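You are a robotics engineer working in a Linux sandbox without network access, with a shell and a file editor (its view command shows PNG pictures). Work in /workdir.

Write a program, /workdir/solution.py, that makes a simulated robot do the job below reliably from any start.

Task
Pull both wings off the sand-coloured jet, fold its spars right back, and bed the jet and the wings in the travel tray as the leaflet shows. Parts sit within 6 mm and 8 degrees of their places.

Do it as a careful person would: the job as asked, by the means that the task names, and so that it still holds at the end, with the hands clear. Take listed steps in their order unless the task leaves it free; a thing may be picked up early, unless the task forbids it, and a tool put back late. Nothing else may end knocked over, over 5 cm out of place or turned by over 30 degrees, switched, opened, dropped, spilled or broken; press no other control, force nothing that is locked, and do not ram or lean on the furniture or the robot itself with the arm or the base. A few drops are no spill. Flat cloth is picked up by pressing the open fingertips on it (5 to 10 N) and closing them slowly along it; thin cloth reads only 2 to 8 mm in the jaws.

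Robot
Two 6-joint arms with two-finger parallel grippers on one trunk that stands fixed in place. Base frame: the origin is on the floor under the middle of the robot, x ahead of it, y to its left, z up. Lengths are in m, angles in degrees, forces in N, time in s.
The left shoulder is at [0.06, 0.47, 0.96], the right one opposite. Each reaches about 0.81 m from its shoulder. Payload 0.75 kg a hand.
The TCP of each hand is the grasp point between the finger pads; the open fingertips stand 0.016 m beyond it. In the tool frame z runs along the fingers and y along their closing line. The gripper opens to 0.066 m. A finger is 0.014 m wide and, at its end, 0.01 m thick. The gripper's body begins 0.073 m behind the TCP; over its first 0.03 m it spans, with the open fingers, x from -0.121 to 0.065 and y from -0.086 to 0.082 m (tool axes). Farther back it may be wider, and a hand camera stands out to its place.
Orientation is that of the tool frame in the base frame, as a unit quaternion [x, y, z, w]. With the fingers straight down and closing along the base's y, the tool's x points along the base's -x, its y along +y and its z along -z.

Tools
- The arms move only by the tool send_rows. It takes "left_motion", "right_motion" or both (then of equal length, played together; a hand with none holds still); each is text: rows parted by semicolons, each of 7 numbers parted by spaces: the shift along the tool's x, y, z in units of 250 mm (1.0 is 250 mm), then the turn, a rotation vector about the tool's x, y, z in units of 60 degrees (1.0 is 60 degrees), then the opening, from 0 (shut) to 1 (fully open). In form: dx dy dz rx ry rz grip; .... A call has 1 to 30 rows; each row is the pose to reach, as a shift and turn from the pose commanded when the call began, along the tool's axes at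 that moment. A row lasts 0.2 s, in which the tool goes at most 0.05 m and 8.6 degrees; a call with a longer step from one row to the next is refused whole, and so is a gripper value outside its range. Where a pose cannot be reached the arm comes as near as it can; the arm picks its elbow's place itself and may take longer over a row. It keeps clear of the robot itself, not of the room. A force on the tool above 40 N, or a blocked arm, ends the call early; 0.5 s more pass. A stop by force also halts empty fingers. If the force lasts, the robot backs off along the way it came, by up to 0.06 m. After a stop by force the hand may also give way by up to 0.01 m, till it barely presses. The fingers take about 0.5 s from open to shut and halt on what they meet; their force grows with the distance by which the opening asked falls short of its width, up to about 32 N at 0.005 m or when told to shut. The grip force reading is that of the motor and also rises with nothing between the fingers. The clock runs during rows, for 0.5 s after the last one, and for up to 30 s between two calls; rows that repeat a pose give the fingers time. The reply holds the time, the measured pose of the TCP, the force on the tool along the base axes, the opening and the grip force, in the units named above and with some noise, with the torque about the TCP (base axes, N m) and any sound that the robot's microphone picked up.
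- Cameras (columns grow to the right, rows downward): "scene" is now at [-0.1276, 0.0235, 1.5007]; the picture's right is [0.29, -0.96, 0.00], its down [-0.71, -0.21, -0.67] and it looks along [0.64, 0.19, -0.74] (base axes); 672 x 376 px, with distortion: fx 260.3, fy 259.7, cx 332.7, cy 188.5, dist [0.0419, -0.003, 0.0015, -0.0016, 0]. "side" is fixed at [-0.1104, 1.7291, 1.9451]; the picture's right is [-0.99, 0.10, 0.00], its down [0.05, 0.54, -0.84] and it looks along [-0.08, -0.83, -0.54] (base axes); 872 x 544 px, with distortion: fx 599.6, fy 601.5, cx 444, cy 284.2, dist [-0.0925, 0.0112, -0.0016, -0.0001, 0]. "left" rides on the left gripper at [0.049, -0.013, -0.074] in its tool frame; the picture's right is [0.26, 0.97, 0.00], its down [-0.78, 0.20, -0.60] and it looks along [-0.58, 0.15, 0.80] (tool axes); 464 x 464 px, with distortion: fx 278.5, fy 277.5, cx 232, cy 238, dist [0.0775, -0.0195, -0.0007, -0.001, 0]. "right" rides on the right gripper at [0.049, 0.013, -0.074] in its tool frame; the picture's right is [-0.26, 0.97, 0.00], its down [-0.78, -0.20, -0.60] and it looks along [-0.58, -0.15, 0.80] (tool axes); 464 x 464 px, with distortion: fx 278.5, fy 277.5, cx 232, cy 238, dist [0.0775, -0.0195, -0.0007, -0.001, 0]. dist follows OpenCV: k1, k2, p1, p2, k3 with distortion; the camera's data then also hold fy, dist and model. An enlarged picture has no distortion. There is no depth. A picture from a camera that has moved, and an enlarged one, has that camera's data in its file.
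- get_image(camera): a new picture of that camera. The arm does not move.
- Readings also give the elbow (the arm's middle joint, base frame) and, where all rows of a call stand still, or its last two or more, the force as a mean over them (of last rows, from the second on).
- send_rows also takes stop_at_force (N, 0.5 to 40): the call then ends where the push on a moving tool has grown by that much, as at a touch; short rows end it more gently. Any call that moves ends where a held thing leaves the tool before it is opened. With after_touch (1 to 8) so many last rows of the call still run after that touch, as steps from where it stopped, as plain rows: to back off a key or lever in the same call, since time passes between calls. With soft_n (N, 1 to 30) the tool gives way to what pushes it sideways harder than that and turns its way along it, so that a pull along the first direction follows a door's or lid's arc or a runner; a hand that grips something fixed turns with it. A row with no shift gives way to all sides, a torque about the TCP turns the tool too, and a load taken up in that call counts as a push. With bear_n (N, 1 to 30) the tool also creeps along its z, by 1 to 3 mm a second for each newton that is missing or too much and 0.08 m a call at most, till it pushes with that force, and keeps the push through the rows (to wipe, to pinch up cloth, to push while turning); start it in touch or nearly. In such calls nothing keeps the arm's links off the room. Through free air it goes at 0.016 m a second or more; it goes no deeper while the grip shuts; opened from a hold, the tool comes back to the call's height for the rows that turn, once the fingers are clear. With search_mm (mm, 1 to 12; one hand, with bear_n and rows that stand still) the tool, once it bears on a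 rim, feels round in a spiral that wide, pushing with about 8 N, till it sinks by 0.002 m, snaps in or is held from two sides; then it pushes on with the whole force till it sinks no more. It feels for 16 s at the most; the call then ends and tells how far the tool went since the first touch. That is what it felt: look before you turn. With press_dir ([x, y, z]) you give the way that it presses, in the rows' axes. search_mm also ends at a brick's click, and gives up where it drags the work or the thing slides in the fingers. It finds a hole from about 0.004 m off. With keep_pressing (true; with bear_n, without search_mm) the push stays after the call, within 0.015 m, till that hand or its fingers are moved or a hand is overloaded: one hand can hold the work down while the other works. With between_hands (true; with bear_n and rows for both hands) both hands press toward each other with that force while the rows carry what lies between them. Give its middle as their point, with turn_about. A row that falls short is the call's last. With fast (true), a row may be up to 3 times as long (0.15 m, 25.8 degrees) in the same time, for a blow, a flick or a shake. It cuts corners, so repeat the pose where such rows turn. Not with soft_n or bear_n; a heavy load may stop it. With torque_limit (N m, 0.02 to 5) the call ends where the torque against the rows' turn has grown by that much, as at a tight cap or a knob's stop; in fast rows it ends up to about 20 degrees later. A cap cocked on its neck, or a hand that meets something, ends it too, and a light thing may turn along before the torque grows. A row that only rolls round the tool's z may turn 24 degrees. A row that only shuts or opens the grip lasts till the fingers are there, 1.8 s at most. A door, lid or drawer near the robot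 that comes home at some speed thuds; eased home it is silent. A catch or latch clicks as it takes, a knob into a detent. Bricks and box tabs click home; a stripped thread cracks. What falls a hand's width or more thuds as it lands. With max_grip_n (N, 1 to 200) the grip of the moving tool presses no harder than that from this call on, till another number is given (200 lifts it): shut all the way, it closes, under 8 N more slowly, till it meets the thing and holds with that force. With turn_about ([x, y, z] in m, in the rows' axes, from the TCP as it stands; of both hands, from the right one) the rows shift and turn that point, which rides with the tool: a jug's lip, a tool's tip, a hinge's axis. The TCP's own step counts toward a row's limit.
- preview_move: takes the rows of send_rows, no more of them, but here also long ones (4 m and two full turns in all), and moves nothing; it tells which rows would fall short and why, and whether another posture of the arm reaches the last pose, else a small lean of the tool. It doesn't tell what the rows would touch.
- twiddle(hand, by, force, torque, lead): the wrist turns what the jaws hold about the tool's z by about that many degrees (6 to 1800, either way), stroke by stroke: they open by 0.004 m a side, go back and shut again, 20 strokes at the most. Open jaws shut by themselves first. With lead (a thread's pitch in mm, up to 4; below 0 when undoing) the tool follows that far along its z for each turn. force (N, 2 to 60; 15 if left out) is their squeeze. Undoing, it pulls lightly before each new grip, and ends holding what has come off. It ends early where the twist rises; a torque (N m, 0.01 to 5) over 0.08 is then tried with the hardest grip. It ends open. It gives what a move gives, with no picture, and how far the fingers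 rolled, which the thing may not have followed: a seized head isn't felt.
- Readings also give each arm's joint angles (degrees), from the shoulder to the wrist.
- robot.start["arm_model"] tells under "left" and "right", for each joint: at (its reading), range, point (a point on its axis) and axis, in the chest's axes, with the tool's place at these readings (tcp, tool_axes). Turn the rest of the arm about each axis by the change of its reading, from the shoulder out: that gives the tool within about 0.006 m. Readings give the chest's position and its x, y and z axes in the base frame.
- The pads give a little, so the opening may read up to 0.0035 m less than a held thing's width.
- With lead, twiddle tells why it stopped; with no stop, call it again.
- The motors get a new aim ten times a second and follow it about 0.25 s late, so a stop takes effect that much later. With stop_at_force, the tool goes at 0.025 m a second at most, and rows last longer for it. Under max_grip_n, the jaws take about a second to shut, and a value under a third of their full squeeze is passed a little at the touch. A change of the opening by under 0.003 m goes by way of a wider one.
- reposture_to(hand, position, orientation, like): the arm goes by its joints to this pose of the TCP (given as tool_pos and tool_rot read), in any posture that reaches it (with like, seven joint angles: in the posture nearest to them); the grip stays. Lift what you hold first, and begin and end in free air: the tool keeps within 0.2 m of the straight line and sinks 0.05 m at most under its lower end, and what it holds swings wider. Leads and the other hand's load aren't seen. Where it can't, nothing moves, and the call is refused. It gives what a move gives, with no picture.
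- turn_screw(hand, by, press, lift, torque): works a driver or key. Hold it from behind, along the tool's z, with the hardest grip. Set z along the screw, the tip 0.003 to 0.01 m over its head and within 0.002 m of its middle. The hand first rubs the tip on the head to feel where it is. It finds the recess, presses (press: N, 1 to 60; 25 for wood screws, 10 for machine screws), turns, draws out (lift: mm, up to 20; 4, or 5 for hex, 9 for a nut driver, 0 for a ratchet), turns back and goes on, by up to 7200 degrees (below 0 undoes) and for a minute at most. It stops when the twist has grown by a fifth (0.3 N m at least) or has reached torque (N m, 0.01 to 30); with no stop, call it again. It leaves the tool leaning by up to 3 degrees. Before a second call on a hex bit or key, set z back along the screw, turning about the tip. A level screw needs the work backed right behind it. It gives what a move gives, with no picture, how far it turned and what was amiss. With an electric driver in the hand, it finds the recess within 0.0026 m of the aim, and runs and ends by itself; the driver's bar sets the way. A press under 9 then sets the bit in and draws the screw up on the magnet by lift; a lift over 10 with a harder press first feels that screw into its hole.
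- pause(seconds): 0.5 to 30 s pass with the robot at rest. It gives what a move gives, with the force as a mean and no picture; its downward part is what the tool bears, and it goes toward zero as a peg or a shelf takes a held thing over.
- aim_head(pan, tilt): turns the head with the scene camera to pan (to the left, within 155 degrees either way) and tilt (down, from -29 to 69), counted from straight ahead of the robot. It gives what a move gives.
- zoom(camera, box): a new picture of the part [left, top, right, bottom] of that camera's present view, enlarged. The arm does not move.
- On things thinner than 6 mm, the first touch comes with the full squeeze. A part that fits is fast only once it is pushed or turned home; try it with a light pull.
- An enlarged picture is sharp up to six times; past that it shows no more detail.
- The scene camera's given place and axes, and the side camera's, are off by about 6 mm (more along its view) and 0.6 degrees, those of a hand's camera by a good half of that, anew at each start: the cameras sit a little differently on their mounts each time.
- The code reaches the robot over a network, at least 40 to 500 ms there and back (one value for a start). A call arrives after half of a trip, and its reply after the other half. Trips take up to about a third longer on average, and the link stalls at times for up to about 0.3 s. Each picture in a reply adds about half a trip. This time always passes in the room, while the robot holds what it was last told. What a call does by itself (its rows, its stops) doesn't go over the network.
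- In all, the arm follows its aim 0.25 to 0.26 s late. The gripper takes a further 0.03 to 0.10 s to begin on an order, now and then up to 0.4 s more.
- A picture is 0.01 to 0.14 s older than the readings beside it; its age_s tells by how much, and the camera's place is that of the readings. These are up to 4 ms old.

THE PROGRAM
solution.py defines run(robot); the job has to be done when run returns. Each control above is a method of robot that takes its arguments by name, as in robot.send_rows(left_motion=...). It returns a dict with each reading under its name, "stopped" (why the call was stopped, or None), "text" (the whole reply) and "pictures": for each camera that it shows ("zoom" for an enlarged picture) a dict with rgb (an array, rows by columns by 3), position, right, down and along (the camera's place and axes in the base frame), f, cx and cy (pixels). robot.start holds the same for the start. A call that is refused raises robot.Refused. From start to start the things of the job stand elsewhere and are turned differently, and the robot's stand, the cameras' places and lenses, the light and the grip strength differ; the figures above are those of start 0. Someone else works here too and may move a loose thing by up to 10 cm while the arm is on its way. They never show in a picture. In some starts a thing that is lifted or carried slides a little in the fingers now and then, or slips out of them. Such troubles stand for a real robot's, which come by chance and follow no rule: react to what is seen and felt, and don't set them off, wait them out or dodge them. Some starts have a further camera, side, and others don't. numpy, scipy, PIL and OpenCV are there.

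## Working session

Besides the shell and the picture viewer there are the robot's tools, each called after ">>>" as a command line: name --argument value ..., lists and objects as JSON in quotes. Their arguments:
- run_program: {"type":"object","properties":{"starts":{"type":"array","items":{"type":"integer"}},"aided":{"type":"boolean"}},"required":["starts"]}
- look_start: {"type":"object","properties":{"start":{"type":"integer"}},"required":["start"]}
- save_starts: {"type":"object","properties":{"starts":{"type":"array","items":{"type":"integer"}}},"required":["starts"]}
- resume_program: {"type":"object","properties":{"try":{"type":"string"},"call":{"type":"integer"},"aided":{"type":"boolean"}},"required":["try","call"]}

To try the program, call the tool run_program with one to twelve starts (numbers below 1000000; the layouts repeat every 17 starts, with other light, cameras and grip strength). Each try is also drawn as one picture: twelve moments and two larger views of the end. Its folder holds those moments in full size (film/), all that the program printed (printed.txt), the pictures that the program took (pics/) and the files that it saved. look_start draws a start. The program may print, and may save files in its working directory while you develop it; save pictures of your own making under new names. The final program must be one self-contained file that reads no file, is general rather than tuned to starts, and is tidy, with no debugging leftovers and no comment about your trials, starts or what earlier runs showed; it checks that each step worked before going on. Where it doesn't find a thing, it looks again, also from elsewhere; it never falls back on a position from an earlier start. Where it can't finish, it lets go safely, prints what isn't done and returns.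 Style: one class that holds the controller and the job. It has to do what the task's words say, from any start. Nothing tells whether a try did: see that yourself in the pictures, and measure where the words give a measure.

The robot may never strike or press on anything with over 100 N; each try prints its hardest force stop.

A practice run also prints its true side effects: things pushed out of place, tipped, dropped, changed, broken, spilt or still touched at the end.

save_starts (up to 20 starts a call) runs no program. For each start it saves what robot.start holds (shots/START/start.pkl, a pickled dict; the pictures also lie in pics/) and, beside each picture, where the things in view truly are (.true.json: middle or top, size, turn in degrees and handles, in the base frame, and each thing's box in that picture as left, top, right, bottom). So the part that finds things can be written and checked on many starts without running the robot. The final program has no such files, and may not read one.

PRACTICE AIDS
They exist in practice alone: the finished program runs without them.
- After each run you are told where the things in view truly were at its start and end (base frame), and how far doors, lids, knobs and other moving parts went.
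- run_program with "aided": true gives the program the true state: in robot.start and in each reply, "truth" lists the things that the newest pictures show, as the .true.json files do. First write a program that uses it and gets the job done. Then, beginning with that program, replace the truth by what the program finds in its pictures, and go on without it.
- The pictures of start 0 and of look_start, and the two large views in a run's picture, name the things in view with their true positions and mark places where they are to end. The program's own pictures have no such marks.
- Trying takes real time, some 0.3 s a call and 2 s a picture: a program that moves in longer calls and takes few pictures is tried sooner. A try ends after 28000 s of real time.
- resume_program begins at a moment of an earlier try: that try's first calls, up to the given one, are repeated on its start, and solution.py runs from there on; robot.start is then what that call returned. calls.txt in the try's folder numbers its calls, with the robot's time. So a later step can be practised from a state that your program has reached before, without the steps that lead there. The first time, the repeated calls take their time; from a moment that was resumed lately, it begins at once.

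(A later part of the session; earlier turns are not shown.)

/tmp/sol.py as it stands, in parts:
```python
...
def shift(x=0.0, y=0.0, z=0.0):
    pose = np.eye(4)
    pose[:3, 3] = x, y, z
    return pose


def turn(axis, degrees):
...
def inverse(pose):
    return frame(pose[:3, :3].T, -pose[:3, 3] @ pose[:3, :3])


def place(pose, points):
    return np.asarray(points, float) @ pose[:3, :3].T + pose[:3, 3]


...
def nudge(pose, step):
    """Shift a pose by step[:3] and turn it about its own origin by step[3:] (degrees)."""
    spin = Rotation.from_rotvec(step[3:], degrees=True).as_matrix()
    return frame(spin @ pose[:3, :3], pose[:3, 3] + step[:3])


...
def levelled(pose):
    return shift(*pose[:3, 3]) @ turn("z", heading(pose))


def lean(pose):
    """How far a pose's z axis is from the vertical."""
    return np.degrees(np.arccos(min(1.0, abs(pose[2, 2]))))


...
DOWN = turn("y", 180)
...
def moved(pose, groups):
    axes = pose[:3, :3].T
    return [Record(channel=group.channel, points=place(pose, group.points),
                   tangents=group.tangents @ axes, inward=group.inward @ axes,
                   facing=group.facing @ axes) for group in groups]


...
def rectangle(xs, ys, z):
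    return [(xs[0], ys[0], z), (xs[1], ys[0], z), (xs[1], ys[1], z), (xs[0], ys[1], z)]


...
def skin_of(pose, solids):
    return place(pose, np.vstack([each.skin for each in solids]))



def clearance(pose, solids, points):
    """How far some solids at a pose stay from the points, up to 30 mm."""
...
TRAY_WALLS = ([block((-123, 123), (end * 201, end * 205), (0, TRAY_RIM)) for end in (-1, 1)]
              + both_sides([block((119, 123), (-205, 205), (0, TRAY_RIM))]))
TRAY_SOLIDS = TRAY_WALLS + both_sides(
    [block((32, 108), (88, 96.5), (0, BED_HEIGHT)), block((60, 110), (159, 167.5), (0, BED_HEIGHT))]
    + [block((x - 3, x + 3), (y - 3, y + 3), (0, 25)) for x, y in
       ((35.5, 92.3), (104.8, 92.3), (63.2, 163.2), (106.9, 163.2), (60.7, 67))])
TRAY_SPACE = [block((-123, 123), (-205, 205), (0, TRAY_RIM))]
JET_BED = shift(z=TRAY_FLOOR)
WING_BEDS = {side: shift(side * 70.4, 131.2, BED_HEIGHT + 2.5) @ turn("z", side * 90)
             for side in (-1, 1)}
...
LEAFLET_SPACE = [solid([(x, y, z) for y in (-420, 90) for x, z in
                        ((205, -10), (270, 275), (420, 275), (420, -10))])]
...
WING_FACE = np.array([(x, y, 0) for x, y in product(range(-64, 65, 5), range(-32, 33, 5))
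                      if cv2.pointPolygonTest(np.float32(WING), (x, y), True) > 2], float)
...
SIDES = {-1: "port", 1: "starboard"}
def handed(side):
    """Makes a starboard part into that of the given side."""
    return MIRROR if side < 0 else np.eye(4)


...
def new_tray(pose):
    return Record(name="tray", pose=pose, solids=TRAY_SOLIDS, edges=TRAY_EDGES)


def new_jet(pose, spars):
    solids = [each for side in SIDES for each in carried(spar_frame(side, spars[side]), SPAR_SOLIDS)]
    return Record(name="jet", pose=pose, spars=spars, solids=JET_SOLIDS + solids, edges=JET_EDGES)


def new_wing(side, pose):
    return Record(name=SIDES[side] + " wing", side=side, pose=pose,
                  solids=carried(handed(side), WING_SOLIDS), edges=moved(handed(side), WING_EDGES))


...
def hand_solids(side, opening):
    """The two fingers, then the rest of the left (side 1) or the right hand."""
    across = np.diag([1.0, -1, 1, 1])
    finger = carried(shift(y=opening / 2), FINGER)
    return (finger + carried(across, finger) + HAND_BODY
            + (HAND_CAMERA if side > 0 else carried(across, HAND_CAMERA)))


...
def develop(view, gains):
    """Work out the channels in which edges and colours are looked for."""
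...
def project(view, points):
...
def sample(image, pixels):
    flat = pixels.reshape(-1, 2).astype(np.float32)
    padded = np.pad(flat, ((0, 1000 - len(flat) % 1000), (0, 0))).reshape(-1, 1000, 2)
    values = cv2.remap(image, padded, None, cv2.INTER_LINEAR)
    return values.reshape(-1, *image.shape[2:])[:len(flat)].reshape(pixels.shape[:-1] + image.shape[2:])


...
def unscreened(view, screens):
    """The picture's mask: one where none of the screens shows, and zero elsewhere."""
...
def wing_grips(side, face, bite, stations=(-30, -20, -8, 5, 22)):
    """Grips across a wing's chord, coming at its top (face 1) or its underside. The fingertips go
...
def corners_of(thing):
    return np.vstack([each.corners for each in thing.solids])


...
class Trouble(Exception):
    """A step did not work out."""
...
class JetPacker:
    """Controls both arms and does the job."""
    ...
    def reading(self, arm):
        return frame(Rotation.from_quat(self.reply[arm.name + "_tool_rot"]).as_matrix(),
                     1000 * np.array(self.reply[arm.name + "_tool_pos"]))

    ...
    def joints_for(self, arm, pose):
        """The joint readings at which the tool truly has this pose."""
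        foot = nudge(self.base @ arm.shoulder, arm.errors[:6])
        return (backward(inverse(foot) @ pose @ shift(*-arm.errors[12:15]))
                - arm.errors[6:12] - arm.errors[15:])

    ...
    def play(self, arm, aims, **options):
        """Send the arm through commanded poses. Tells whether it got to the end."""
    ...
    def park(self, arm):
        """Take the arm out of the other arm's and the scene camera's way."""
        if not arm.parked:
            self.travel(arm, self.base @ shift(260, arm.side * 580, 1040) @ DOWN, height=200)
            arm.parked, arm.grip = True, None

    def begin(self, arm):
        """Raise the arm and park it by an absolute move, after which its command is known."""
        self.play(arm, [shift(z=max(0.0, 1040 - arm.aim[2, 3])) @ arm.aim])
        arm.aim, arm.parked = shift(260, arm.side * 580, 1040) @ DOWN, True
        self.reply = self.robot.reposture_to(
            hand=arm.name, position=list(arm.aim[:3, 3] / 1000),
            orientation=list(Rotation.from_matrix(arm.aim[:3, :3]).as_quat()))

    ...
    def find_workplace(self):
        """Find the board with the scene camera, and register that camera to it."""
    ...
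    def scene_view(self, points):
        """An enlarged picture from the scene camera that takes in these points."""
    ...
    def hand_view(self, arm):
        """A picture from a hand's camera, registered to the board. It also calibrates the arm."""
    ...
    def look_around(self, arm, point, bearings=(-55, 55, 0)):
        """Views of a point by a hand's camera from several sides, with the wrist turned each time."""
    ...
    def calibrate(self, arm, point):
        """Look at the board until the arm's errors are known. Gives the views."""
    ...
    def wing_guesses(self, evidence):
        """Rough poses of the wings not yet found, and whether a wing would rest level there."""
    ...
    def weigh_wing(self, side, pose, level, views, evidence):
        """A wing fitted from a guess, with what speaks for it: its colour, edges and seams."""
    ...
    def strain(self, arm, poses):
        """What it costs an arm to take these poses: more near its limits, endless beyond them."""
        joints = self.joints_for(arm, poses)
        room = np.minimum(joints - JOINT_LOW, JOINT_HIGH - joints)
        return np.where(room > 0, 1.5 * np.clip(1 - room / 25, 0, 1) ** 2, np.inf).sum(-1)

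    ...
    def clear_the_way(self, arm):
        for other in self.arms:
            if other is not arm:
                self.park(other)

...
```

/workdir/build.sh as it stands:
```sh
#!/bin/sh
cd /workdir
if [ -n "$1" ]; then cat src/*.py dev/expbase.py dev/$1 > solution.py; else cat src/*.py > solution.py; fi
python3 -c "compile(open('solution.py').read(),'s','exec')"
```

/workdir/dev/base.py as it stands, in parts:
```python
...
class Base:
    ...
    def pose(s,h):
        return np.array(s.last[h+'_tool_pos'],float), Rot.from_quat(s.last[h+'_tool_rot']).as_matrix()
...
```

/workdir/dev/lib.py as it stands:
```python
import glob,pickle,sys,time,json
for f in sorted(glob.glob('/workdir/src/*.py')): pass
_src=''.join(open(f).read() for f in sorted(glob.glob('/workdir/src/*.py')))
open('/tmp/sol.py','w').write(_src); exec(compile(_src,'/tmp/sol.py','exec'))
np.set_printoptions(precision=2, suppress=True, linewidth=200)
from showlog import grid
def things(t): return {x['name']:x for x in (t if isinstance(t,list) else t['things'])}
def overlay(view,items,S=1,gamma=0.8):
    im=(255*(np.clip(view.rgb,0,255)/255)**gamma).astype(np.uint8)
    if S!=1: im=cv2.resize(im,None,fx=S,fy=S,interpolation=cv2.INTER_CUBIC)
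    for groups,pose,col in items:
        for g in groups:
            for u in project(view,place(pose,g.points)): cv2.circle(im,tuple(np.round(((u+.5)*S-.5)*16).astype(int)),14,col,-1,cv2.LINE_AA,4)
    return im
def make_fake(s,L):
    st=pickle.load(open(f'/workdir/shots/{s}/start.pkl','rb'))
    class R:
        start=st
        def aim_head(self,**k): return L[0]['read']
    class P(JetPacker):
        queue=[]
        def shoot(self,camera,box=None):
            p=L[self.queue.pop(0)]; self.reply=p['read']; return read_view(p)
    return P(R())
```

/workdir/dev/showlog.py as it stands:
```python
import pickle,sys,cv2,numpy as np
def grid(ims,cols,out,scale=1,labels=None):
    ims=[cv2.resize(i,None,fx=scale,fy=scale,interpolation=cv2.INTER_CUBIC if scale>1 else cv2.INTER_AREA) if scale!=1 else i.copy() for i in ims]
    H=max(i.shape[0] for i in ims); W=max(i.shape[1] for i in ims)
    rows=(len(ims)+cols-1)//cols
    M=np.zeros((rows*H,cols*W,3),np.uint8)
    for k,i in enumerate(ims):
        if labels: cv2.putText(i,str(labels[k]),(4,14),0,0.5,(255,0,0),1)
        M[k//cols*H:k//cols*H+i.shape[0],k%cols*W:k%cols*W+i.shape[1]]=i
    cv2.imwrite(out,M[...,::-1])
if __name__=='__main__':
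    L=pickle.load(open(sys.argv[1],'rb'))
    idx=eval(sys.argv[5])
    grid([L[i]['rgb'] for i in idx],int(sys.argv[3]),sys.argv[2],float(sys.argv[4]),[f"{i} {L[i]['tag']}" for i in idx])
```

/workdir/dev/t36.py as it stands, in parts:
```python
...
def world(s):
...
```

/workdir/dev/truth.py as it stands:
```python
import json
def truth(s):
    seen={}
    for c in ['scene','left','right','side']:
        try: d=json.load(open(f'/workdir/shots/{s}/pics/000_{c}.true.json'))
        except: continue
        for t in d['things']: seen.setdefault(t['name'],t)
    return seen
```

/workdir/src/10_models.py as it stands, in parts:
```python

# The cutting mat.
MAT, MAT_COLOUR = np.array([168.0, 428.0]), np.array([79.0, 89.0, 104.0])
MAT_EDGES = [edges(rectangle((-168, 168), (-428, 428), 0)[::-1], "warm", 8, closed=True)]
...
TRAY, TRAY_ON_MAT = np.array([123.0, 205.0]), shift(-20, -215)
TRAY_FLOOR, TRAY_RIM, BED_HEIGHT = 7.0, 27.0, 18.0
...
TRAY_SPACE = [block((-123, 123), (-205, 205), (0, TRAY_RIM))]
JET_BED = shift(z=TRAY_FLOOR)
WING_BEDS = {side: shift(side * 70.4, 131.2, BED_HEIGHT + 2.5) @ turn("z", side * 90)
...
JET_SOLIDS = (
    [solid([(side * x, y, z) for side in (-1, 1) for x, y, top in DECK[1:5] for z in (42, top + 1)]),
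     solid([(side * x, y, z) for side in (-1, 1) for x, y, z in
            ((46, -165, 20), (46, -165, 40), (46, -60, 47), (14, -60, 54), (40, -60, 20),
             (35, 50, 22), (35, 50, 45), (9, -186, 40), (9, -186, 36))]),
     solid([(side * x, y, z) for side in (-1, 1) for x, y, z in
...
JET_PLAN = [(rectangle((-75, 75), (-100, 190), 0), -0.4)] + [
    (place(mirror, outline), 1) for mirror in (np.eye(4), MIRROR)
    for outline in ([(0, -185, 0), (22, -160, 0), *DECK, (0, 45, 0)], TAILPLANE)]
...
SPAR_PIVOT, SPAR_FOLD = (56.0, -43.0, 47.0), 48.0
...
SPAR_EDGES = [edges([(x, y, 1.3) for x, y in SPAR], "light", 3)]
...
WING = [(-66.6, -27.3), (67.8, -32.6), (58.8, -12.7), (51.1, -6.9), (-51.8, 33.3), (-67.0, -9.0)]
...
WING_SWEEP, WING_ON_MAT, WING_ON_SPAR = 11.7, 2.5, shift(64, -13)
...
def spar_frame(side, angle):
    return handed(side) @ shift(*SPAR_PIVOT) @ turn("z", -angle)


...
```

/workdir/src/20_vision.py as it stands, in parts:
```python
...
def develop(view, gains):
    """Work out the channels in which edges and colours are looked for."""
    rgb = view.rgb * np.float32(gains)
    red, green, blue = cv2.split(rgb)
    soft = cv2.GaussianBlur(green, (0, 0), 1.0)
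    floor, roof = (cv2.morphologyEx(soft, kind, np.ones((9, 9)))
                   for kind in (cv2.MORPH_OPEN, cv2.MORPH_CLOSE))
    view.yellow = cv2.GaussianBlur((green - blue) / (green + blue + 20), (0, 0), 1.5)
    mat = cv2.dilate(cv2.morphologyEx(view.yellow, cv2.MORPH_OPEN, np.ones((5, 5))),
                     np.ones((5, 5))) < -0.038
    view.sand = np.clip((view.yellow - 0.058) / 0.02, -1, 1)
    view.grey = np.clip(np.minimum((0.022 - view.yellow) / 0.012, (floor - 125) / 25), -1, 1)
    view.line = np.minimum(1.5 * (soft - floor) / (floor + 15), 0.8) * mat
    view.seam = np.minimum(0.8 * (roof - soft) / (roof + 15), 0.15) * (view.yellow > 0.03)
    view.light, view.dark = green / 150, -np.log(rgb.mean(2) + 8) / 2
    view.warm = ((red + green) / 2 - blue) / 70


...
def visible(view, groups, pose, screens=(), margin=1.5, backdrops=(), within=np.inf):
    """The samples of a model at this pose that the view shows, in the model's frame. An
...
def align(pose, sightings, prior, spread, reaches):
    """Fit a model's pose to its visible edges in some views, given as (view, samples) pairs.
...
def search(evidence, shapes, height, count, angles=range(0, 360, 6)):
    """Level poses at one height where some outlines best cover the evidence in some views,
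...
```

```bash
cd /workdir && cat >> dev/lib.py <<'E'
def load_log(run): return pickle.load(open(glob.glob(f'/workdir/runs/{run}/log.pkl')[0],'rb'))
def mkview(e):
    v=Record(rgb=e['rgb'].astype(np.float32),screens=[],size=np.array(e['rgb'].shape[1::-1]),pose=e['pose'],focus=e['focus'],middle=e['middle'],bend=e['bend'],tool=e['tool'],cam=e['tag'])
    g=e['gains'].get(e['tag']); develop(v,np.ones(3) if g is None else g)
    if e['tag']=='scene': v.screens=[(T,hand_solids(s,66)) for T,s in zip(e['tools'],(1,-1))]
    else: v.screens=[(e['tool'],hand_solids(1,round(1000*e['read'][e['tag']+'_width']))[:2])]
    return v
def mkpacker(e,s=4):
    st=pickle.load(open(f'/workdir/shots/{s}/start.pkl','rb')); p=JetPacker(Record(start=st)); T=e['things']
    p.base=shift(*-(np.array(e['truth']['travel board']['centre'])*1e3+[0,0,3])); p.tray=new_tray(T['tray']); p.spars.update(e['spars'])
    if 'jet' in T: p.jet=new_jet(T['jet'],p.spars)
    for side,n in SIDES.items():
        if n+' wing' in T: p.wings[side]=new_wing(side,T[n+' wing'])
    return p
def true_of(e,name):
    t=e['truth'].get('sand-coloured '+name); B=np.array(e['truth']['travel board']['centre'])*1e3+[0,0,3]
    return (np.array(t['centre'])*1e3-B,t['yaw']+90,t['tilt']) if t else None
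E
cat > dev/t39.py <<'E'
from lib import *
L=load_log('022_start8')
print([(i,e['tag'][0],e['n']) for i,e in enumerate(L) if 120<e['n']<180])
idx=[i for i,e in enumerate(L) if 166<e['n']<=177]
V=[mkview(L[i]) for i in idx]
for vs in (V[:2],V):
    p=mkpacker(L[idx[0]]); del p.wings[-1]
    screens = p.screens(p.tray) + [(np.eye(4), LEAFLET_SPACE)]
    evidence = {face: [(view, colour * unscreened(view, screens + [(p.tray.pose, tray)])) for view in vs for colour in [view.sand if face > 0 else view.grey]] for face, tray in ((1, TRAY_WALLS), (-1, TRAY_SPACE))}
    for g in p.wing_guesses(evidence)[:8]:
        w=p.weigh_wing(*g,vs,evidence); print(g[1][:3,3],g[2],w.pose[:3,3],'%.2f %.2f'%(w.score,w.worth),[round(float(sample(pic,project(v,place(w.pose@handed(w.side),WING_FACE))).mean()),2) for v,pic in evidence[1]])
w=new_wing(-1,p.tray.pose@WING_BEDS[-1])
ims=[overlay(v,[(w.edges,w.pose,(255,0,0))]) for v in V[1:]]+[cv2.cvtColor((127+127*pic).astype(np.uint8),cv2.COLOR_GRAY2RGB) for v,pic in evidence[1][1:2]]
grid(ims,2,'/workdir/v/a.png')
E
cd dev && python3 t39.py
```

```text
[(38, 's', 127), (39, 's', 128), (40, 'l', 131), (41, 'l', 134), (42, 'l', 137), (43, 's', 142), (44, 's', 143), (45, 'r', 145), (46, 'r', 147), (47, 'r', 152), (48, 'r', 154), (49, 'r', 158), (50, 's', 169), (51, 's', 170), (52, 'r', 173), (53, 'r', 177)]
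[-90.17 -83.74  20.49] True [-87.2  -83.66  20.52] 0.66 2.38 [0.15, 0.8]
[-109.26 -314.16   53.26] True [-111.79 -316.14   53.26] 0.18 -2.71 [0.0, -0.27]
[-76.  -88.    2.5] False [-82.39 -85.05  12.98] 0.67 2.20 [0.15, 0.8]
[-76.  -88.    2.5] True [-75.19 -85.71   2.51] 0.56 1.81 [0.15, 0.79]
[-92.  -92.    2.5] False [-94.92 -88.09   3.89] 0.29 0.68 [0.14, 0.57]
[-92.  -92.    2.5] True [-93.05 -88.36   2.5 ] 0.30 0.79 [0.14, 0.57]
[-100.   -96.     2.5] False [-99.19 -94.32   0.38] 0.19 0.39 [0.13, 0.54]
[-100.   -96.     2.5] True [-102.11  -94.09    2.49] 0.14 0.28 [0.1, 0.54]
[-90.17 -83.74  20.49] True [-87.83 -83.35  20.7 ] 0.47 -1.52 [0.15, 0.79, -0.25, -0.85]
[-109.26 -314.16   53.26] True [-111.93 -316.63   53.25] 0.16 -3.00 [0.0, -0.27, 0.0, -0.03]
[-76.  -88.    2.5] False [-88.62 -83.28  21.89] 0.51 -1.54 [0.15, 0.8, -0.25, -0.86]
[-76.  -88.    2.5] True [-75.33 -85.65   2.5 ] 0.35 0.42 [0.15, 0.79, -0.21, -0.69]
[-232.  -140.     2.5] False [-230.48 -137.63    2.31] 0.01 -0.90 [0.0, 0.0, 0.69, -0.44]
[-232.  -140.     2.5] True [-230.48 -137.65    2.5 ] 0.01 -1.00 [0.0, 0.0, 0.69, -0.44]
[-268.  -272.     2.5] False [-266.68 -272.1     1.67] 0.00 -0.15 [0.0, -0.0, 0.0, 0.24]
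[-268.  -272.     2.5] True [-266.25 -272.15    2.5 ] 0.00 -0.22 [0.0, -0.01, 0.0, 0.24]
```

View /workdir/v/a.png

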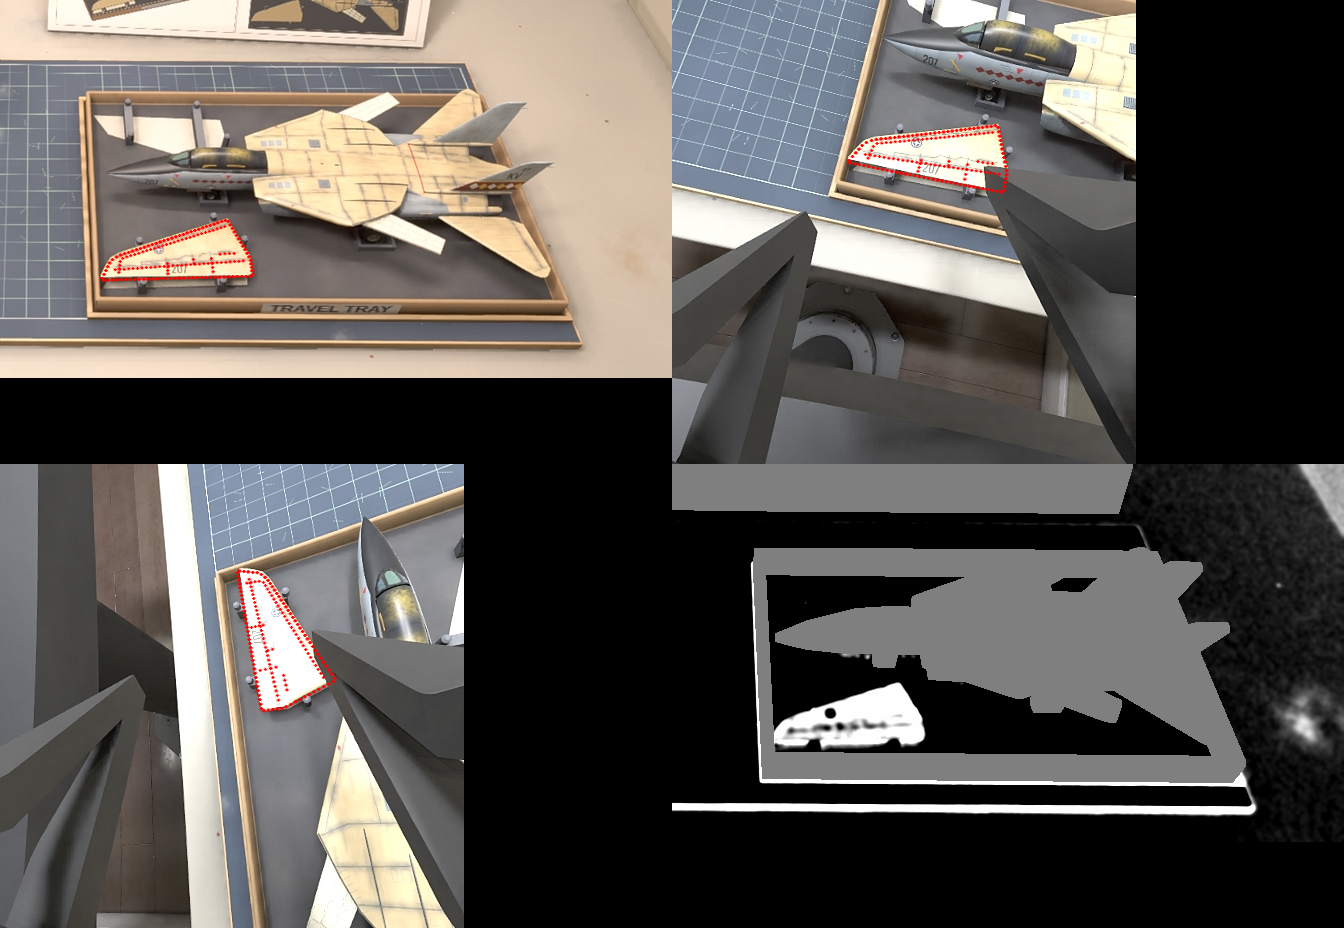

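```bash
cd /workdir && cat > dev/t40.py <<'E'
from t36 import *
np.set_printoptions(precision=1)
p=world(2); p.spars.update({-1:48,1:48}); p.jet=new_jet(p.tray.pose@JET_BED,p.spars); w=p.wings[1]; arm=p.right
bed=p.tray.pose@WING_BEDS[1]
parts={'pegs':skin_of(p.tray.pose,TRAY_SOLIDS[4:]),'walls':skin_of(p.tray.pose,TRAY_WALLS),'jet':skin_of(p.jet.pose,p.jet.solids)}
for h,roll in ((0,0),(4,0),(7,0),(5,-4),(7,-8),(9,-12)):
  print('height',h,'roll',roll)
  for g in wing_grips(1,1,2.5,(-45,-30,-20,-8,5,22)):
    T=bed@shift(z=h)@turn('x',roll)@g.pose; s=p.strain(arm,T)
    if not np.isfinite(s): continue
    hs=hand_solids(-1,round(g.width+7))
    c={k:(round(clearance(T,hs[:2],v),1),round(clearance(T,hs[2:],v),1)) for k,v in parts.items()}
    if min(min(v) for v in c.values())>-1.5: print('  ',g.key[1:],'%.1f'%s,'elbow %.0f'%p.joints_for(arm,T)[2],' '.join(f'{k} {a} {b}' for k,(a,b) in c.items()),'up %.1f'%p.strain(arm,shift(z=35)@T))
E
cd dev && python3 t40.py; ls ../v | head -50; ls ../pics | head
```

```text
height 0 roll 0
height 4 roll 0
height 7 roll 0
   (-8, 33, 1) 1.9 elbow 37 pegs 9.2 30.0 walls 6.5 30.0 jet 0.7 4.2 up 1.6
height 5 roll -4
   (5, 33, 1) 1.7 elbow 40 pegs 12.5 30.0 walls 7.0 30.0 jet 1.2 1.3 up 1.4
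height 7 roll -8
   (5, 25, -1) 2.0 elbow 36 pegs 12.0 30.0 walls 7.9 30.0 jet -0.0 7.0 up 1.8
   (5, 25, 1) 2.0 elbow 36 pegs 12.4 30.0 walls 7.9 30.0 jet 1.6 9.8 up 1.8
   (22, 33, 1) 1.7 elbow 39 pegs 2.2 30.0 walls 8.3 30.0 jet 4.7 2.2 up 1.4
height 9 roll -12
   (22, 25, -1) 2.1 elbow 35 pegs 2.6 30.0 walls 9.3 30.0 jet 3.7 6.4 up 1.9
   (22, 25, 1) 2.1 elbow 35 pegs 2.6 30.0 walls 9.3 30.0 jet 5.2 10.6 up 1.9
   (22, 33, 1) 1.1 elbow 47 pegs 3.2 30.0 walls 8.8 30.0 jet 2.6 1.8 up 0.8
a.png
b.png
m1.png
m2.png
```

```bash
cd /workdir && ls runs | tr '\n' ' '; cat dev/cache9.py; cat dev/t23.py; ls dev/*.pkl /tmp/*.pkl 2>/dev/null
```

```text
003_start16 004_start16 005_start4 006_start4 006_start9 007_start4 007_start9 008_start4 009_start0 009_start1 009_start11 009_start12 009_start13 009_start14 009_start15 009_start2 009_start3 009_start5 009_start7 009_start9 010_start16 011_start16 011_start4 012_start16 013_start4 014_start9 015_start22 015_start5 015_start9 016_start21 016_start26 016_start4 016_start6 016_start8 016_start9 017_start12 017_start4 017_start6 017_start8 018_start21 018_start4 018_start6 019_start16 019_start21 019_start4 019_start6 020_start16 020_start4 021_start16 021_start4 022_start4 022_start8 023_start4 024_start4 from lib import *
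from truth import truth
out={}
for s in (0,1,2,3,5,7,9,11,12,13,14,15):
    L=pickle.load(open(f'../runs/009_start{s}/log.pkl','rb')); T=truth(s); B=np.array(T['travel board']['centre'])*1e3+[0,0,3]
    p=make_fake(s,L); p.queue=[0,1,2,1]; f=p.find_workplace(); print(s,'%.2f'%f.score,gap(np.eye(4),f.pose),inverse(p.base)[:3,3]-B)
    for arm,i in((p.left,4),(p.right,8)):
        p.queue=[i]; f=p.find_fingers(arm)
    j=T['sand-coloured jet']; J=shift(*(np.array(j['centre'])*1e3-B)[:2])@turn('z',j['yaw']+90)
    V=[]
    for i in (1,2,3):
        p.queue=[i]; V.append(p.scene_view(np.zeros((2,3))))
    p.find_jet(V[1:2])
    for i in range(12,len(L)):
        arm=p.left if L[i]['cam']=='left' else p.right
        p.queue=[i]; V.append(p.hand_view(arm))
    tr={}
    for i in range(len(L)):
        if L[i].get('truth'): tr.update(things(L[i]['truth']))
    out[s]=dict(views=V,truth={**T,**tr},B=B,cams=[L[i]['cam'] for i in [1,2,3]+list(range(12,len(L)))])
    print('   ',np.array([v.fit.score for v in V[3:]]),np.array([getattr(v.fit,"check",9) for v in V[3:]]),[bool(v.sure) for v in V[3:]])
pickle.dump(out,open('/tmp/c9.pkl','wb'))
from lib import *
C=pickle.load(open('/tmp/c9.pkl','rb'))
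def tp(c,name):
    t=[v for k,v in c['truth'].items() if name in k][0]; p=np.array(t['centre'])*1e3-c['B']
    if name=='jet': p[2]-=50
    return shift(*p)@turn('z',t['yaw']+90),t['tilt']
np.set_printoptions(precision=1)
ims=[]
for s,c in C.items():
    p=JetPacker.__new__(JetPacker); p.tray=new_tray(shift(-20,-215)); t=time.time()
    V=c['views'][1:2]+([v for v,k in zip(c['views'],c['cams']) if k=='left'] if len(sys.argv)>1 else [])
    p.find_jet(V); J,_=tp(c,'jet'); t1=time.time()
    print(s,len(V),'jet %.2f'%p.jet.score,gap(J,p.jet.pose),p.jet.spars,'%.1fs'%(t1-t)); p.find_wings(V)
    for side,w in p.wings.items():
        W,tl=tp(c,w.name); print('     ',w.name,'worth %.2f score %.2f'%(w.worth,w.score),w.level,w.pose[:3,3]-W[:3,3],'yaw %.0f/%.0f tilt %.0f/%d'%(heading(w.pose),heading(W),lean(w.pose),tl),'up' if w.pose[2,2]>0 else 'DOWN')
    print('      %.1fs'%(time.time()-t1),len(p.options))
    v=V[0]; ims.append(overlay(v,[(visible(v,JET_EDGES,p.jet.pose),p.jet.pose,(255,0,0))]+[(visible(v,w.edges,w.pose),w.pose,(0,255,0) if w.side>0 else (255,0,255)) for w in p.wings.values()]))
grid([i[:,100:560] for i in ims],3,'../v/a.png')
/tmp/c9.pkl
dev/poses005.pkl
```

```bash
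cd /workdir && cat > dev/e9.py <<'E'
def experiment(e):
    f=open('res.txt','w'); e.begin(e.right); e.begin(e.left); R=e.right
    def go(T,tag):
        e.play(R,[T]*3); print(tag,T[:3,3],e.reading(R)[:3,3],{k:v for k,v in e.reply.items() if not k.startswith(('left_','right_','chest','head','truth','text','pict','right joints'))},[l for l in e.reply['text'].split('\n') if not l.startswith(('left_','right_','chest','head','t:','right joints'))],file=f)
    P=shift(230,-250,900)@DOWN
    go(shift(230,-250,1040)@DOWN,'a'); go(P,'b'); go(shift(x=-90)@P,'c')
    for z in (-40,-60,-70,-80,-80,-40,0): go(shift(-90,0,z)@P,'d')
    for k in range(2):
        q=e.reading(R); e.reply=e.robot.reposture_to(hand='right',position=list(q[:3,3]/1000),orientation=list(Rotation.from_matrix(q[:3,:3]).as_quat())); R.aim=q; print('resync',q[:3,3],e.reading(R)[:3,3],e.reply['t'],file=f)
    go(shift(230,-250,1040)@DOWN,'a')
    for x in (500,600,650,700,600,500): go(shift(x,-250,1040)@DOWN,'far')
E
./build.sh e9.py
```

```text
(no output)
```

>>> run_program --starts '[4]' --aided true

```text
start 4: the program ran to its end; ended at 34 s after 23 calls; force stops 0; side effects: none; picture: runs/025_start4/film.png
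truly, at the start (base frame, m): sand-coloured jet middle [0.497, 0.278, 0.8], turned -133.0 degrees; sand-coloured port wing middle [0.347, 0.118, 0.753], turned -101.0 degrees; sand-coloured starboard wing middle [0.585, 0.119, 0.753], turned -90.0 degrees; travel board middle [0.455, -0.05, 0.747], turned -90.0 degrees; port stub spar middle [0.405, 0.298, 0.797], turned to 0.0 degrees (shut 48.0, open 0.0); travel tray middle [0.435, -0.265, 0.763], turned -90.0 degrees; starboard stub spar middle [0.524, 0.187, 0.797], turned to 0.0 degrees (shut 48.0, open 0.0)
truly, at the end (base frame, m): sand-coloured jet middle [0.497, 0.278, 0.8], turned -133.0 degrees; sand-coloured port wing middle [0.347, 0.118, 0.753], turned -101.0 degrees; sand-coloured starboard wing middle [0.585, 0.119, 0.753], turned -90.0 degrees; travel tray middle [0.435, -0.265, 0.763], turned -90.0 degrees; travel board middle [0.455, -0.05, 0.747], turned -90.0 degrees; port stub spar middle [0.405, 0.298, 0.797], turned to 0.0 degrees (shut 48.0, open 0.0)
truly, parts that move: port stub spar turns from 48 (shut) to 0 (open) degrees: 0 at the start, 0 to 0 on the way, 0 at the end; starboard stub spar turns from 48 (shut) to 0 (open) degrees: 0 at the start, 0 to 0 on the way, 0 at the end
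```

```bash
cd /workdir && cut -c1-420 runs/025_start4/res.txt
```

```text
a [ 230. -250. 1040.] [ 225.9 -251.9 1036.9] {'stopped': None, 't': 9.4} []
b [ 230. -250.  900.] [ 232.6 -250.8  898.5] {'stopped': None, 't': 11.2} []
c [ 140. -250.  900.] [ 143.3 -252.   897.1] {'stopped': None, 't': 12.7} []
d [ 140. -250.  860.] [ 143.6 -251.4  859.2] {'stopped': None, 't': 14.1} []
d [ 140. -250.  840.] [ 143.7 -250.9  854.6] {'stopped': None, 't': 15.0, 'right hand out of reach, approached as far as the arm can': "row 1 (row 1: the arm would meet the robot's body; short by 0.015 m and 0.0 degrees)"} ["right hand out of reach, approached as far as the arm can: row 1 (row 1: the arm would meet the robot's body; short by 0.015 m and 0.0 degrees)"]
d [ 140. -250.  830.] [ 143.6 -251.1  854.5] {'stopped': None, 't': 16.0, 'right hand out of reach, approached as far as the arm can': "row 1 (row 1: the arm would meet the robot's body; short by 0.01 m and 0.0 degrees)"} ["right hand out of reach, approached as far as the arm can: row 1 (row 1: the arm would meet the robot's body; short by 0.01 m and 0.0 degrees)"]
d [ 140. -250.  820.] [ 143.6 -251.1  854.2] {'stopped': None, 't': 16.9, 'right hand out of reach, approached as far as the arm can': "row 1 (row 1: the arm would meet the robot's body; short by 0.01 m and 0.0 degrees)"} ["right hand out of reach, approached as far as the arm can: row 1 (row 1: the arm would meet the robot's body; short by 0.01 m and 0.0 degrees)"]
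d [ 140. -250.  820.] [ 143.4 -251.4  854. ] {'stopped': None, 't': 18.3} []
d [ 140. -250.  860.] [ 140.4 -257.9  889. ] {'stopped': None, 't': 19.7} []
d [ 140. -250.  900.] [ 140.7 -255.2  928.9] {'stopped': None, 't': 21.0} []
resync [ 140.7 -255.2  928.9] [ 140.7 -255.2  928.9] 22.0
resync [ 140.7 -255.2  928.9] [ 140.7 -255.4  928.8] 22.9
a [ 230. -250. 1040.] [ 226.6 -251.3 1037.6] {'stopped': None, 't': 24.7} []
far [ 500. -250. 1040.] [ 500.8 -250.  1029.5] {'stopped': None, 't': 27.0} []
far [ 600. -250. 1040.] [ 550.3 -250.5 1024.8] {'stopped': None, 't': 28.3, 'right hand out of reach, approached as far as the arm can': 'row 2 (row 2: the arm is stretched; short by 0.016 m and 0.0 degrees)'} ['right hand out of reach, approached as far as the arm can: row 2 (row 2: the arm is stretched; short by 0.016 m and 0.0 degrees)']
far [ 650. -250. 1040.] [ 552.2 -249.7 1025.1] {'stopped': None, 't': 29.2, 'right hand out of reach, approached as far as the arm can': 'row 1 (row 1: the arm is stretched; short by 0.025 m and 0.0 degrees)'} ['right hand out of reach, approached as far as the arm can: row 1 (row 1: the arm is stretched; short by 0.025 m and 0.0 degrees)']
far [ 700. -250. 1040.] [ 551.5 -249.9 1029.2] {'stopped': None, 't': 30.2, 'right hand out of reach, approached as far as the arm can': 'row 1 (row 1: the arm is stretched; short by 0.025 m and 0.0 degrees)'} ['right hand out of reach, approached as far as the arm can: row 1 (row 1: the arm is stretched; short by 0.025 m and 0.0 degrees)']
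far [ 600. -250. 1040.] [ 450.8 -255.7 1019.4] {'stopped': None, 't': 32.1} []
far [ 500. -250. 1040.] [ 352.8 -255.8 1028.6] {'stopped': None, 't': 33.9} []
```

```bash
cd /workdir && python3 - <<'E'
p='src/20_vision.py'; s=open(p).read()
old=s[s.index("    view.sand = np.clip("):s.index("    view.line = ")]
new='''    glare = np.clip((cv2.blur(view.rgb[..., 1], (3, 3)) - 235) / 15, 0, 1)
    view.sand = np.clip((view.yellow - 0.058) / 0.02, glare - 1, 1)
    view.grey = np.clip(np.minimum((0.022 - view.yellow) / 0.012, (floor - 125) / 25), -1, 1 - glare / 2)
'''
s=s.replace(old,new)
s=s.replace("view.warm = ((red + green) / 2 - blue) / 70","view.warm = np.maximum(((red + green) / 2 - blue) / 70, 1.7 * glare - 1)")
open(p,'w').write(s)
E
cat > src/60_find.py <<'E'

    # ------------------------------------------------------------ finding the things

    def fit(self, thing, views, spread, reaches, start=None):
        """Fit a thing to some views. It strays from where it is believed to be by the spread."""
        others, backdrops = self.screens(thing), self.screens(thing, self.tray)
        fit = Record(pose=thing.pose if start is None else start)
        for stage in (reaches[:-1], reaches[-1:]):
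            own = [] if "wing" in thing.name else [(fit.pose, thing.solids)]
            sightings = [(view, visible(view, thing.edges, fit.pose, others + own, 0.5, backdrops))
                         for view in views]
            fit = align(fit.pose, sightings, thing.pose, np.diag(np.square(spread)), stage)
        fit.worth = (fit.support - 0.3).sum()
        return fit

    def find_tray(self, views):
        """Measure the tray where it was, and else look for it all over the board."""
        spread, reaches = (8, 8, 0.1, 0.05, 0.05, 3), (6, 4, 3, 2)
        best = self.fit(self.tray, views, spread, reaches)
        if best.score < 0.5:
            evidence = [(view, np.clip(view.warm, -0.4, 0.4) * unscreened(view, [])) for view in views]
            for _, pose in search(evidence, TRAY_PLAN, TRAY_RIM - 8, 3, range(-45, 46, 3)):
                fit = self.fit(new_tray(shift(z=-pose[2, 3]) @ pose), views, spread, reaches)
                best = max(best, fit, key=lambda fit: fit.worth)
        self.tray.pose = best.pose

    def find_jet(self, views):
        """Measure the jet where it was, and else look for it all over the board."""
        def fits(pose):
            level = shift(z=self.ground(pose[:3, 3]) - pose[2, 3]) @ levelled(pose)
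            standing = self.fit(new_jet(level, self.spars), views, (15, 15, 2, 1.5, 1.5, 8), (9, 6, 3, 2))
            tipped = self.fit(new_jet(standing.pose, self.spars), views, (15, 15, 12, 8, 8, 8), (9, 6, 3, 2))
            tipped.worth *= 0.85
            return [standing, tipped]

        last, self.jet = self.jet, None
        options = fits(last.pose) if last else []
        if not options or options[0].score < 0.6:
            evidence = [(view, view.sand * unscreened(view, [(np.eye(4), LEAFLET_SPACE)])) for view in views]
            for _, pose in search(evidence, JET_PLAN, 52, 4, range(0, 360, 4)):
                options += fits(pose)
        best = max(options, key=lambda fit: fit.worth)
        if best.score > 0.3 and best.support.sum() > 40:
            self.jet = new_jet(best.pose, self.spars)
            self.jet.score = best.score

    def measure_spars(self, views):
        jet = self.jet
        screens = self.screens(jet) + [(jet.pose, JET_SOLIDS)]

        def worth(side, angle):
            outline = moved(spar_frame(side, angle), SPAR_EDGES)
            sightings = [(view, visible(view, outline, jet.pose, screens, 0)) for view in views]
            return (align(jet.pose, sightings, jet.pose, 1e-6 * np.eye(6), [2.5]).support - 0.25).sum()

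        for side in SIDES:
            angle = max(np.arange(0, SPAR_FOLD + 1, 3), key=partial(worth, side))
            angle = max(angle + np.arange(-2, 2.1, 0.5), key=partial(worth, side))
            if worth(side, angle) > 4:
                self.spars[side] = angle
        jet.solids = new_jet(jet.pose, self.spars).solids

    def find_wings(self, views, last):
        """Measure the wings where they were, and else look for them all over the board, either way
        up, the plainer one first."""
        for _ in SIDES:
            screens = self.screens(self.tray) + [(np.eye(4), LEAFLET_SPACE)]
            evidence = {1: [(view, view.sand * unscreened(view, screens + [(self.tray.pose, TRAY_WALLS)]))
                            for view in views],
                        -1: [(view, view.grey * unscreened(view, screens + [(self.tray.pose, TRAY_SPACE)]))
                             for view in views]}
            missing = sorted(SIDES.keys() - self.wings.keys())
            options = [self.weigh_wing(side, pose, True, views, evidence)
                       for side in missing for pose in self.wing_places(side, last.get(side))]
            if not any(wing.score > 0.58 and wing.worth > 1.2 for wing in options):
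                guesses = [(side, last[side].pose, False) for side in missing if side in last]
                options += [self.weigh_wing(*guess, views, evidence)
                            for guess in guesses + self.wing_guesses(missing, evidence)]
            best = max(options, key=lambda wing: wing.worth)
            self.options = options
            if best.worth > 0.25:
                self.wings[best.side] = best

    def wing_places(self, side, last):
        """Where a wing may well lie level: in its bed, on its spar, or on the mat where it was."""
        poses = [self.tray.pose @ WING_BEDS[side]]
        if self.jet is not None:
            poses.append(self.jet.pose @ spar_frame(side, self.spars[side]) @ WING_ON_SPAR @ handed(side))
        if last is not None and lean(last.pose) < 4 and abs(last.pose[2, 3] - WING_ON_MAT) < 5:
            flip = turn("x", 0 if last.pose[2, 2] > 0 else 180)
            poses.append(shift(z=WING_ON_MAT - last.pose[2, 3]) @ levelled(last.pose) @ flip)
        return poses

    def wing_guesses(self, sides, evidence):
        """Rough poses of wings, and whether they would lie level there."""
        found = []
        for side, (face, height) in product(sides, ((1, WING_ON_MAT), (-1, WING_ON_MAT),
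                                                    (1, 25), (-1, 25), (1, 48), (-1, 48))):
            flip = turn("x", 90 - 90 * face)
            outline = place(flip @ handed(side), [(x, y, 0) for x, y in WING])
            shapes = [(outline * (1.12, 1.25, 1), -0.5), (outline, 1)]
            found += [(score, side, pose @ flip) for score, pose in search(evidence[face], shapes, height, 4)]
        guesses, top = [], max(score for score, *_ in found)
        for score, side, pose in found:
            if score > 0.5 * top and self.misfit(new_wing(side, pose)) < 22:
                guesses.append((side, pose, False))
                if pose[2, 3] == WING_ON_MAT:
                    guesses += [(side, shift(z=height) @ pose, True)
                                for height in {0.0, float(self.ground(pose[:3, 3]))}]
        return guesses

    def weigh_wing(self, side, pose, level, views, evidence):
        """A wing fitted from a guess, with what speaks for it: its colour, its edges and seams,
        and that it rests on something."""
        wing = new_wing(side, pose)
        fit = self.fit(wing, views, (10, 10, 0.5, 0.4, 0.4, 8) if level else (12, 12, 12, 10, 10, 10),
                       (8, 5, 3, 2))
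        wing.pose, wing.level, wing.score = fit.pose, level, fit.score
        face = place(wing.pose @ handed(side), WING_FACE)
        cover = sum(sample(picture, project(view, face)).mean()
                    for view, picture in evidence[1 if wing.pose[2, 2] > 0 else -1])
        wing.worth = ((cover + min(fit.worth / 60, 8 * cover)) * (1.1 if level else 1)
                      / (1 + (max(0, self.misfit(wing) - 4) / 8) ** 2))
        return wing

    def misfit(self, wing):
        """How far a wing floats clear of all things, or is sunk in the ground."""
        skin = skin_of(wing.pose, wing.solids)[::4]
        height = (skin[:, 2] - self.ground(skin)).min()
        room = min(clearance(pose, solids, skin) for pose, solids in self.screens(wing))
        return max(min(room, height), -height)

    def ground(self, points):
        """The height of what lies under points: the tray's floor, the mat or the table."""
        in_tray = (np.abs(place(inverse(self.tray.pose), points)[..., :2]) < TRAY).all(-1)
        return np.where(in_tray, TRAY_FLOOR, np.where((np.abs(points[..., :2]) < MAT).all(-1), 0.0, TABLE))

    def follow(self, arm, thing, with_scene=False, doubt=3.0):
        """Look at a thing with a hand's camera and correct its pose, and the hold on it."""
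        views = [self.hand_view(arm)]
        if with_scene:
            views.append(self.scene_view(place(thing.pose, corners_of(thing))))
        resting = thing is not arm.load and lean(thing.pose) < 1.5 and doubt <= 3
        spread = doubt * np.array([1, 1, 0.3, 0.3, 0.3, 1] if resting else [1] * 6)
        fit = self.fit(thing, views, spread, (2.5 * doubt, 4, 2.5, 1.5))
        if fit.score < 0.7:
            pivot = views[0].tool if thing is arm.load else thing.pose
            for step in np.vstack([np.eye(6), -np.eye(6)]) * (10, 10, 10, 8, 8, 8):
                start = pivot @ nudge(np.eye(4), step) @ inverse(pivot) @ thing.pose
                other = self.fit(thing, views, 3 * spread, (8, 5, 4, 2.5, 1.5), start)
                fit = other if other.worth > 1.15 * fit.worth + 2 else fit
        if fit.score < 0.42 or fit.support.sum() < 12:
            raise Trouble(f"the {thing.name} is not where it should be")
        thing.pose = fit.pose
        if thing is arm.load:
            arm.hold = inverse(views[0].tool) @ fit.pose
        return fit

    def overview(self):
        """Park the arms and take enlarged pictures of both halves of the board."""
        for arm in self.arms:
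            self.park(arm)
        return [self.scene_view(rectangle((-200, 230), span, 20)) for span in ((-30, 470), (-440, 20))]

    def start_up(self):
        for arm in self.arms:
            self.begin(arm)
        self.find_workplace()
        self.find_things(self.overview())
        self.calibrate(self.right, self.tray.pose[:3, 3] + (-20, 60, 0))
        self.park(self.right)
        self.calibrate(self.left, np.array([0.0, 230, 0]))

    def find_things(self, views):
        last, self.wings = self.wings, {}
        self.find_tray(views)
        self.find_jet(views)
        if self.jet is not None:
            self.measure_spars(views)
        self.find_wings(views, last)

    def survey(self):
        """Find all things anew. Where the scene camera leaves a doubt, look with a hand's too."""
        views = self.overview()
        self.find_things(views)
        doubtful = [wing for wing in self.wings.values() if not wing.level or wing.score < 0.5]
        if doubtful or len(self.wings) < 2:
            for thing in doubtful or [self.jet]:
                point = thing.pose[:3, 3] if thing else np.array([0.0, 200, 0])
                arm = self.left if place(inverse(self.base), point)[1] > 0 else self.right
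                self.clear_the_way(arm)
                views += self.look_around(arm, point, (-55, 55))
            self.find_things(views)
E
python3 - <<'E'
p='/workdir/src/10_models.py'; s=open(p).read()
s=s.replace("MAT, MAT_COLOUR = np.array([168.0, 428.0]), np.array([79.0, 89.0, 104.0])","MAT, MAT_COLOUR, TABLE = np.array([168.0, 428.0]), np.array([79.0, 89.0, 104.0]), -10.0")
s=s.replace("# The cutting mat.","# The cutting mat, and the height of the table under it.")
s=s.replace("JET_BED = shift(z=TRAY_FLOOR)","TRAY_PLAN = [(rectangle((-127, 127), (-209, 209), 0), 1), (rectangle((-112, 112), (-194, 194), 0), -0.15)]\nJET_BED = shift(z=TRAY_FLOOR)")
open(p,'w').write(s)
E
cd dev && time python3 cache9.py | tail -24
```

```text
0 0.46 [ 0.92 -0.   -0.97  0.02 -0.04 -0.  ] [ 6.77 -5.72 -4.1 ]
    [0.7  0.77 0.76 0.92] [9 9 9 9] [True, True, True, True]
1 0.51 [ 0.98 -0.25 -1.06  0.06 -0.03  0.01] [ 5.88  6.41 -1.26]
    [0.56 0.76 0.8  0.94] [9 9 9 9] [False, True, True, True]
2 0.41 [ 0.78  0.08 -0.93  0.01 -0.02  0.  ] [ 1.93  4.17 -3.39]
    [] [] []
3 0.47 [ 0.39 -0.79 -0.26  0.14  0.01  0.06] [14.8  -8.18 -3.61]
    [0.64 0.8  0.94] [9 9 9] [True, True, True]
5 0.46 [ 0.32 -0.19 -0.44  0.03 -0.01  0.01] [ 7.42 12.49  3.68]
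    [0.63 0.77 0.82 0.93] [9 9 9 9] [True, True, True, True]
7 0.43 [ 0.48 -0.29 -0.38  0.05 -0.04  0.02] [13.69  4.07 -2.82]
    [0.66 0.75 0.77 0.94] [9 9 9 9] [True, True, True, True]
9 0.44 [ 0.66 -0.06 -0.37  0.05 -0.16 -0.  ] [9.76 6.82 5.26]
    [] [] []
11 0.45 [ 0.81 -0.31 -0.87  0.01 -0.01 -0.  ] [5.55 4.46 5.13]
    [0.82 0.96] [9 9] [True, True]
12 0.47 [ 1.07 -0.2  -1.45 -0.02  0.   -0.03] [4.39 5.62 1.86]
    [0.7  0.76 0.79 0.94] [9 9 9 9] [True, True, True, True]
13 0.50 [ 0.72 -0.41 -0.95  0.05  0.03  0.02] [12.71  8.69 -9.39]
    [0.64 0.73 0.79 0.93] [9 9 9 9] [True, True, True, True]
14 0.52 [ 1.09 -0.21 -1.2   0.06 -0.05  0.01] [ 5.85 -2.71  2.61]
    [0.68 0.76 0.8  0.94] [9 9 9 9] [True, True, True, True]
15 0.46 [ 0.54 -0.61 -0.77  0.05  0.01  0.03] [-4.22  1.51 11.92]
    [0.77 0.92] [9 9] [True, True]
real	2m5.956s
user	2m4.412s
sys	0m3.195s
```

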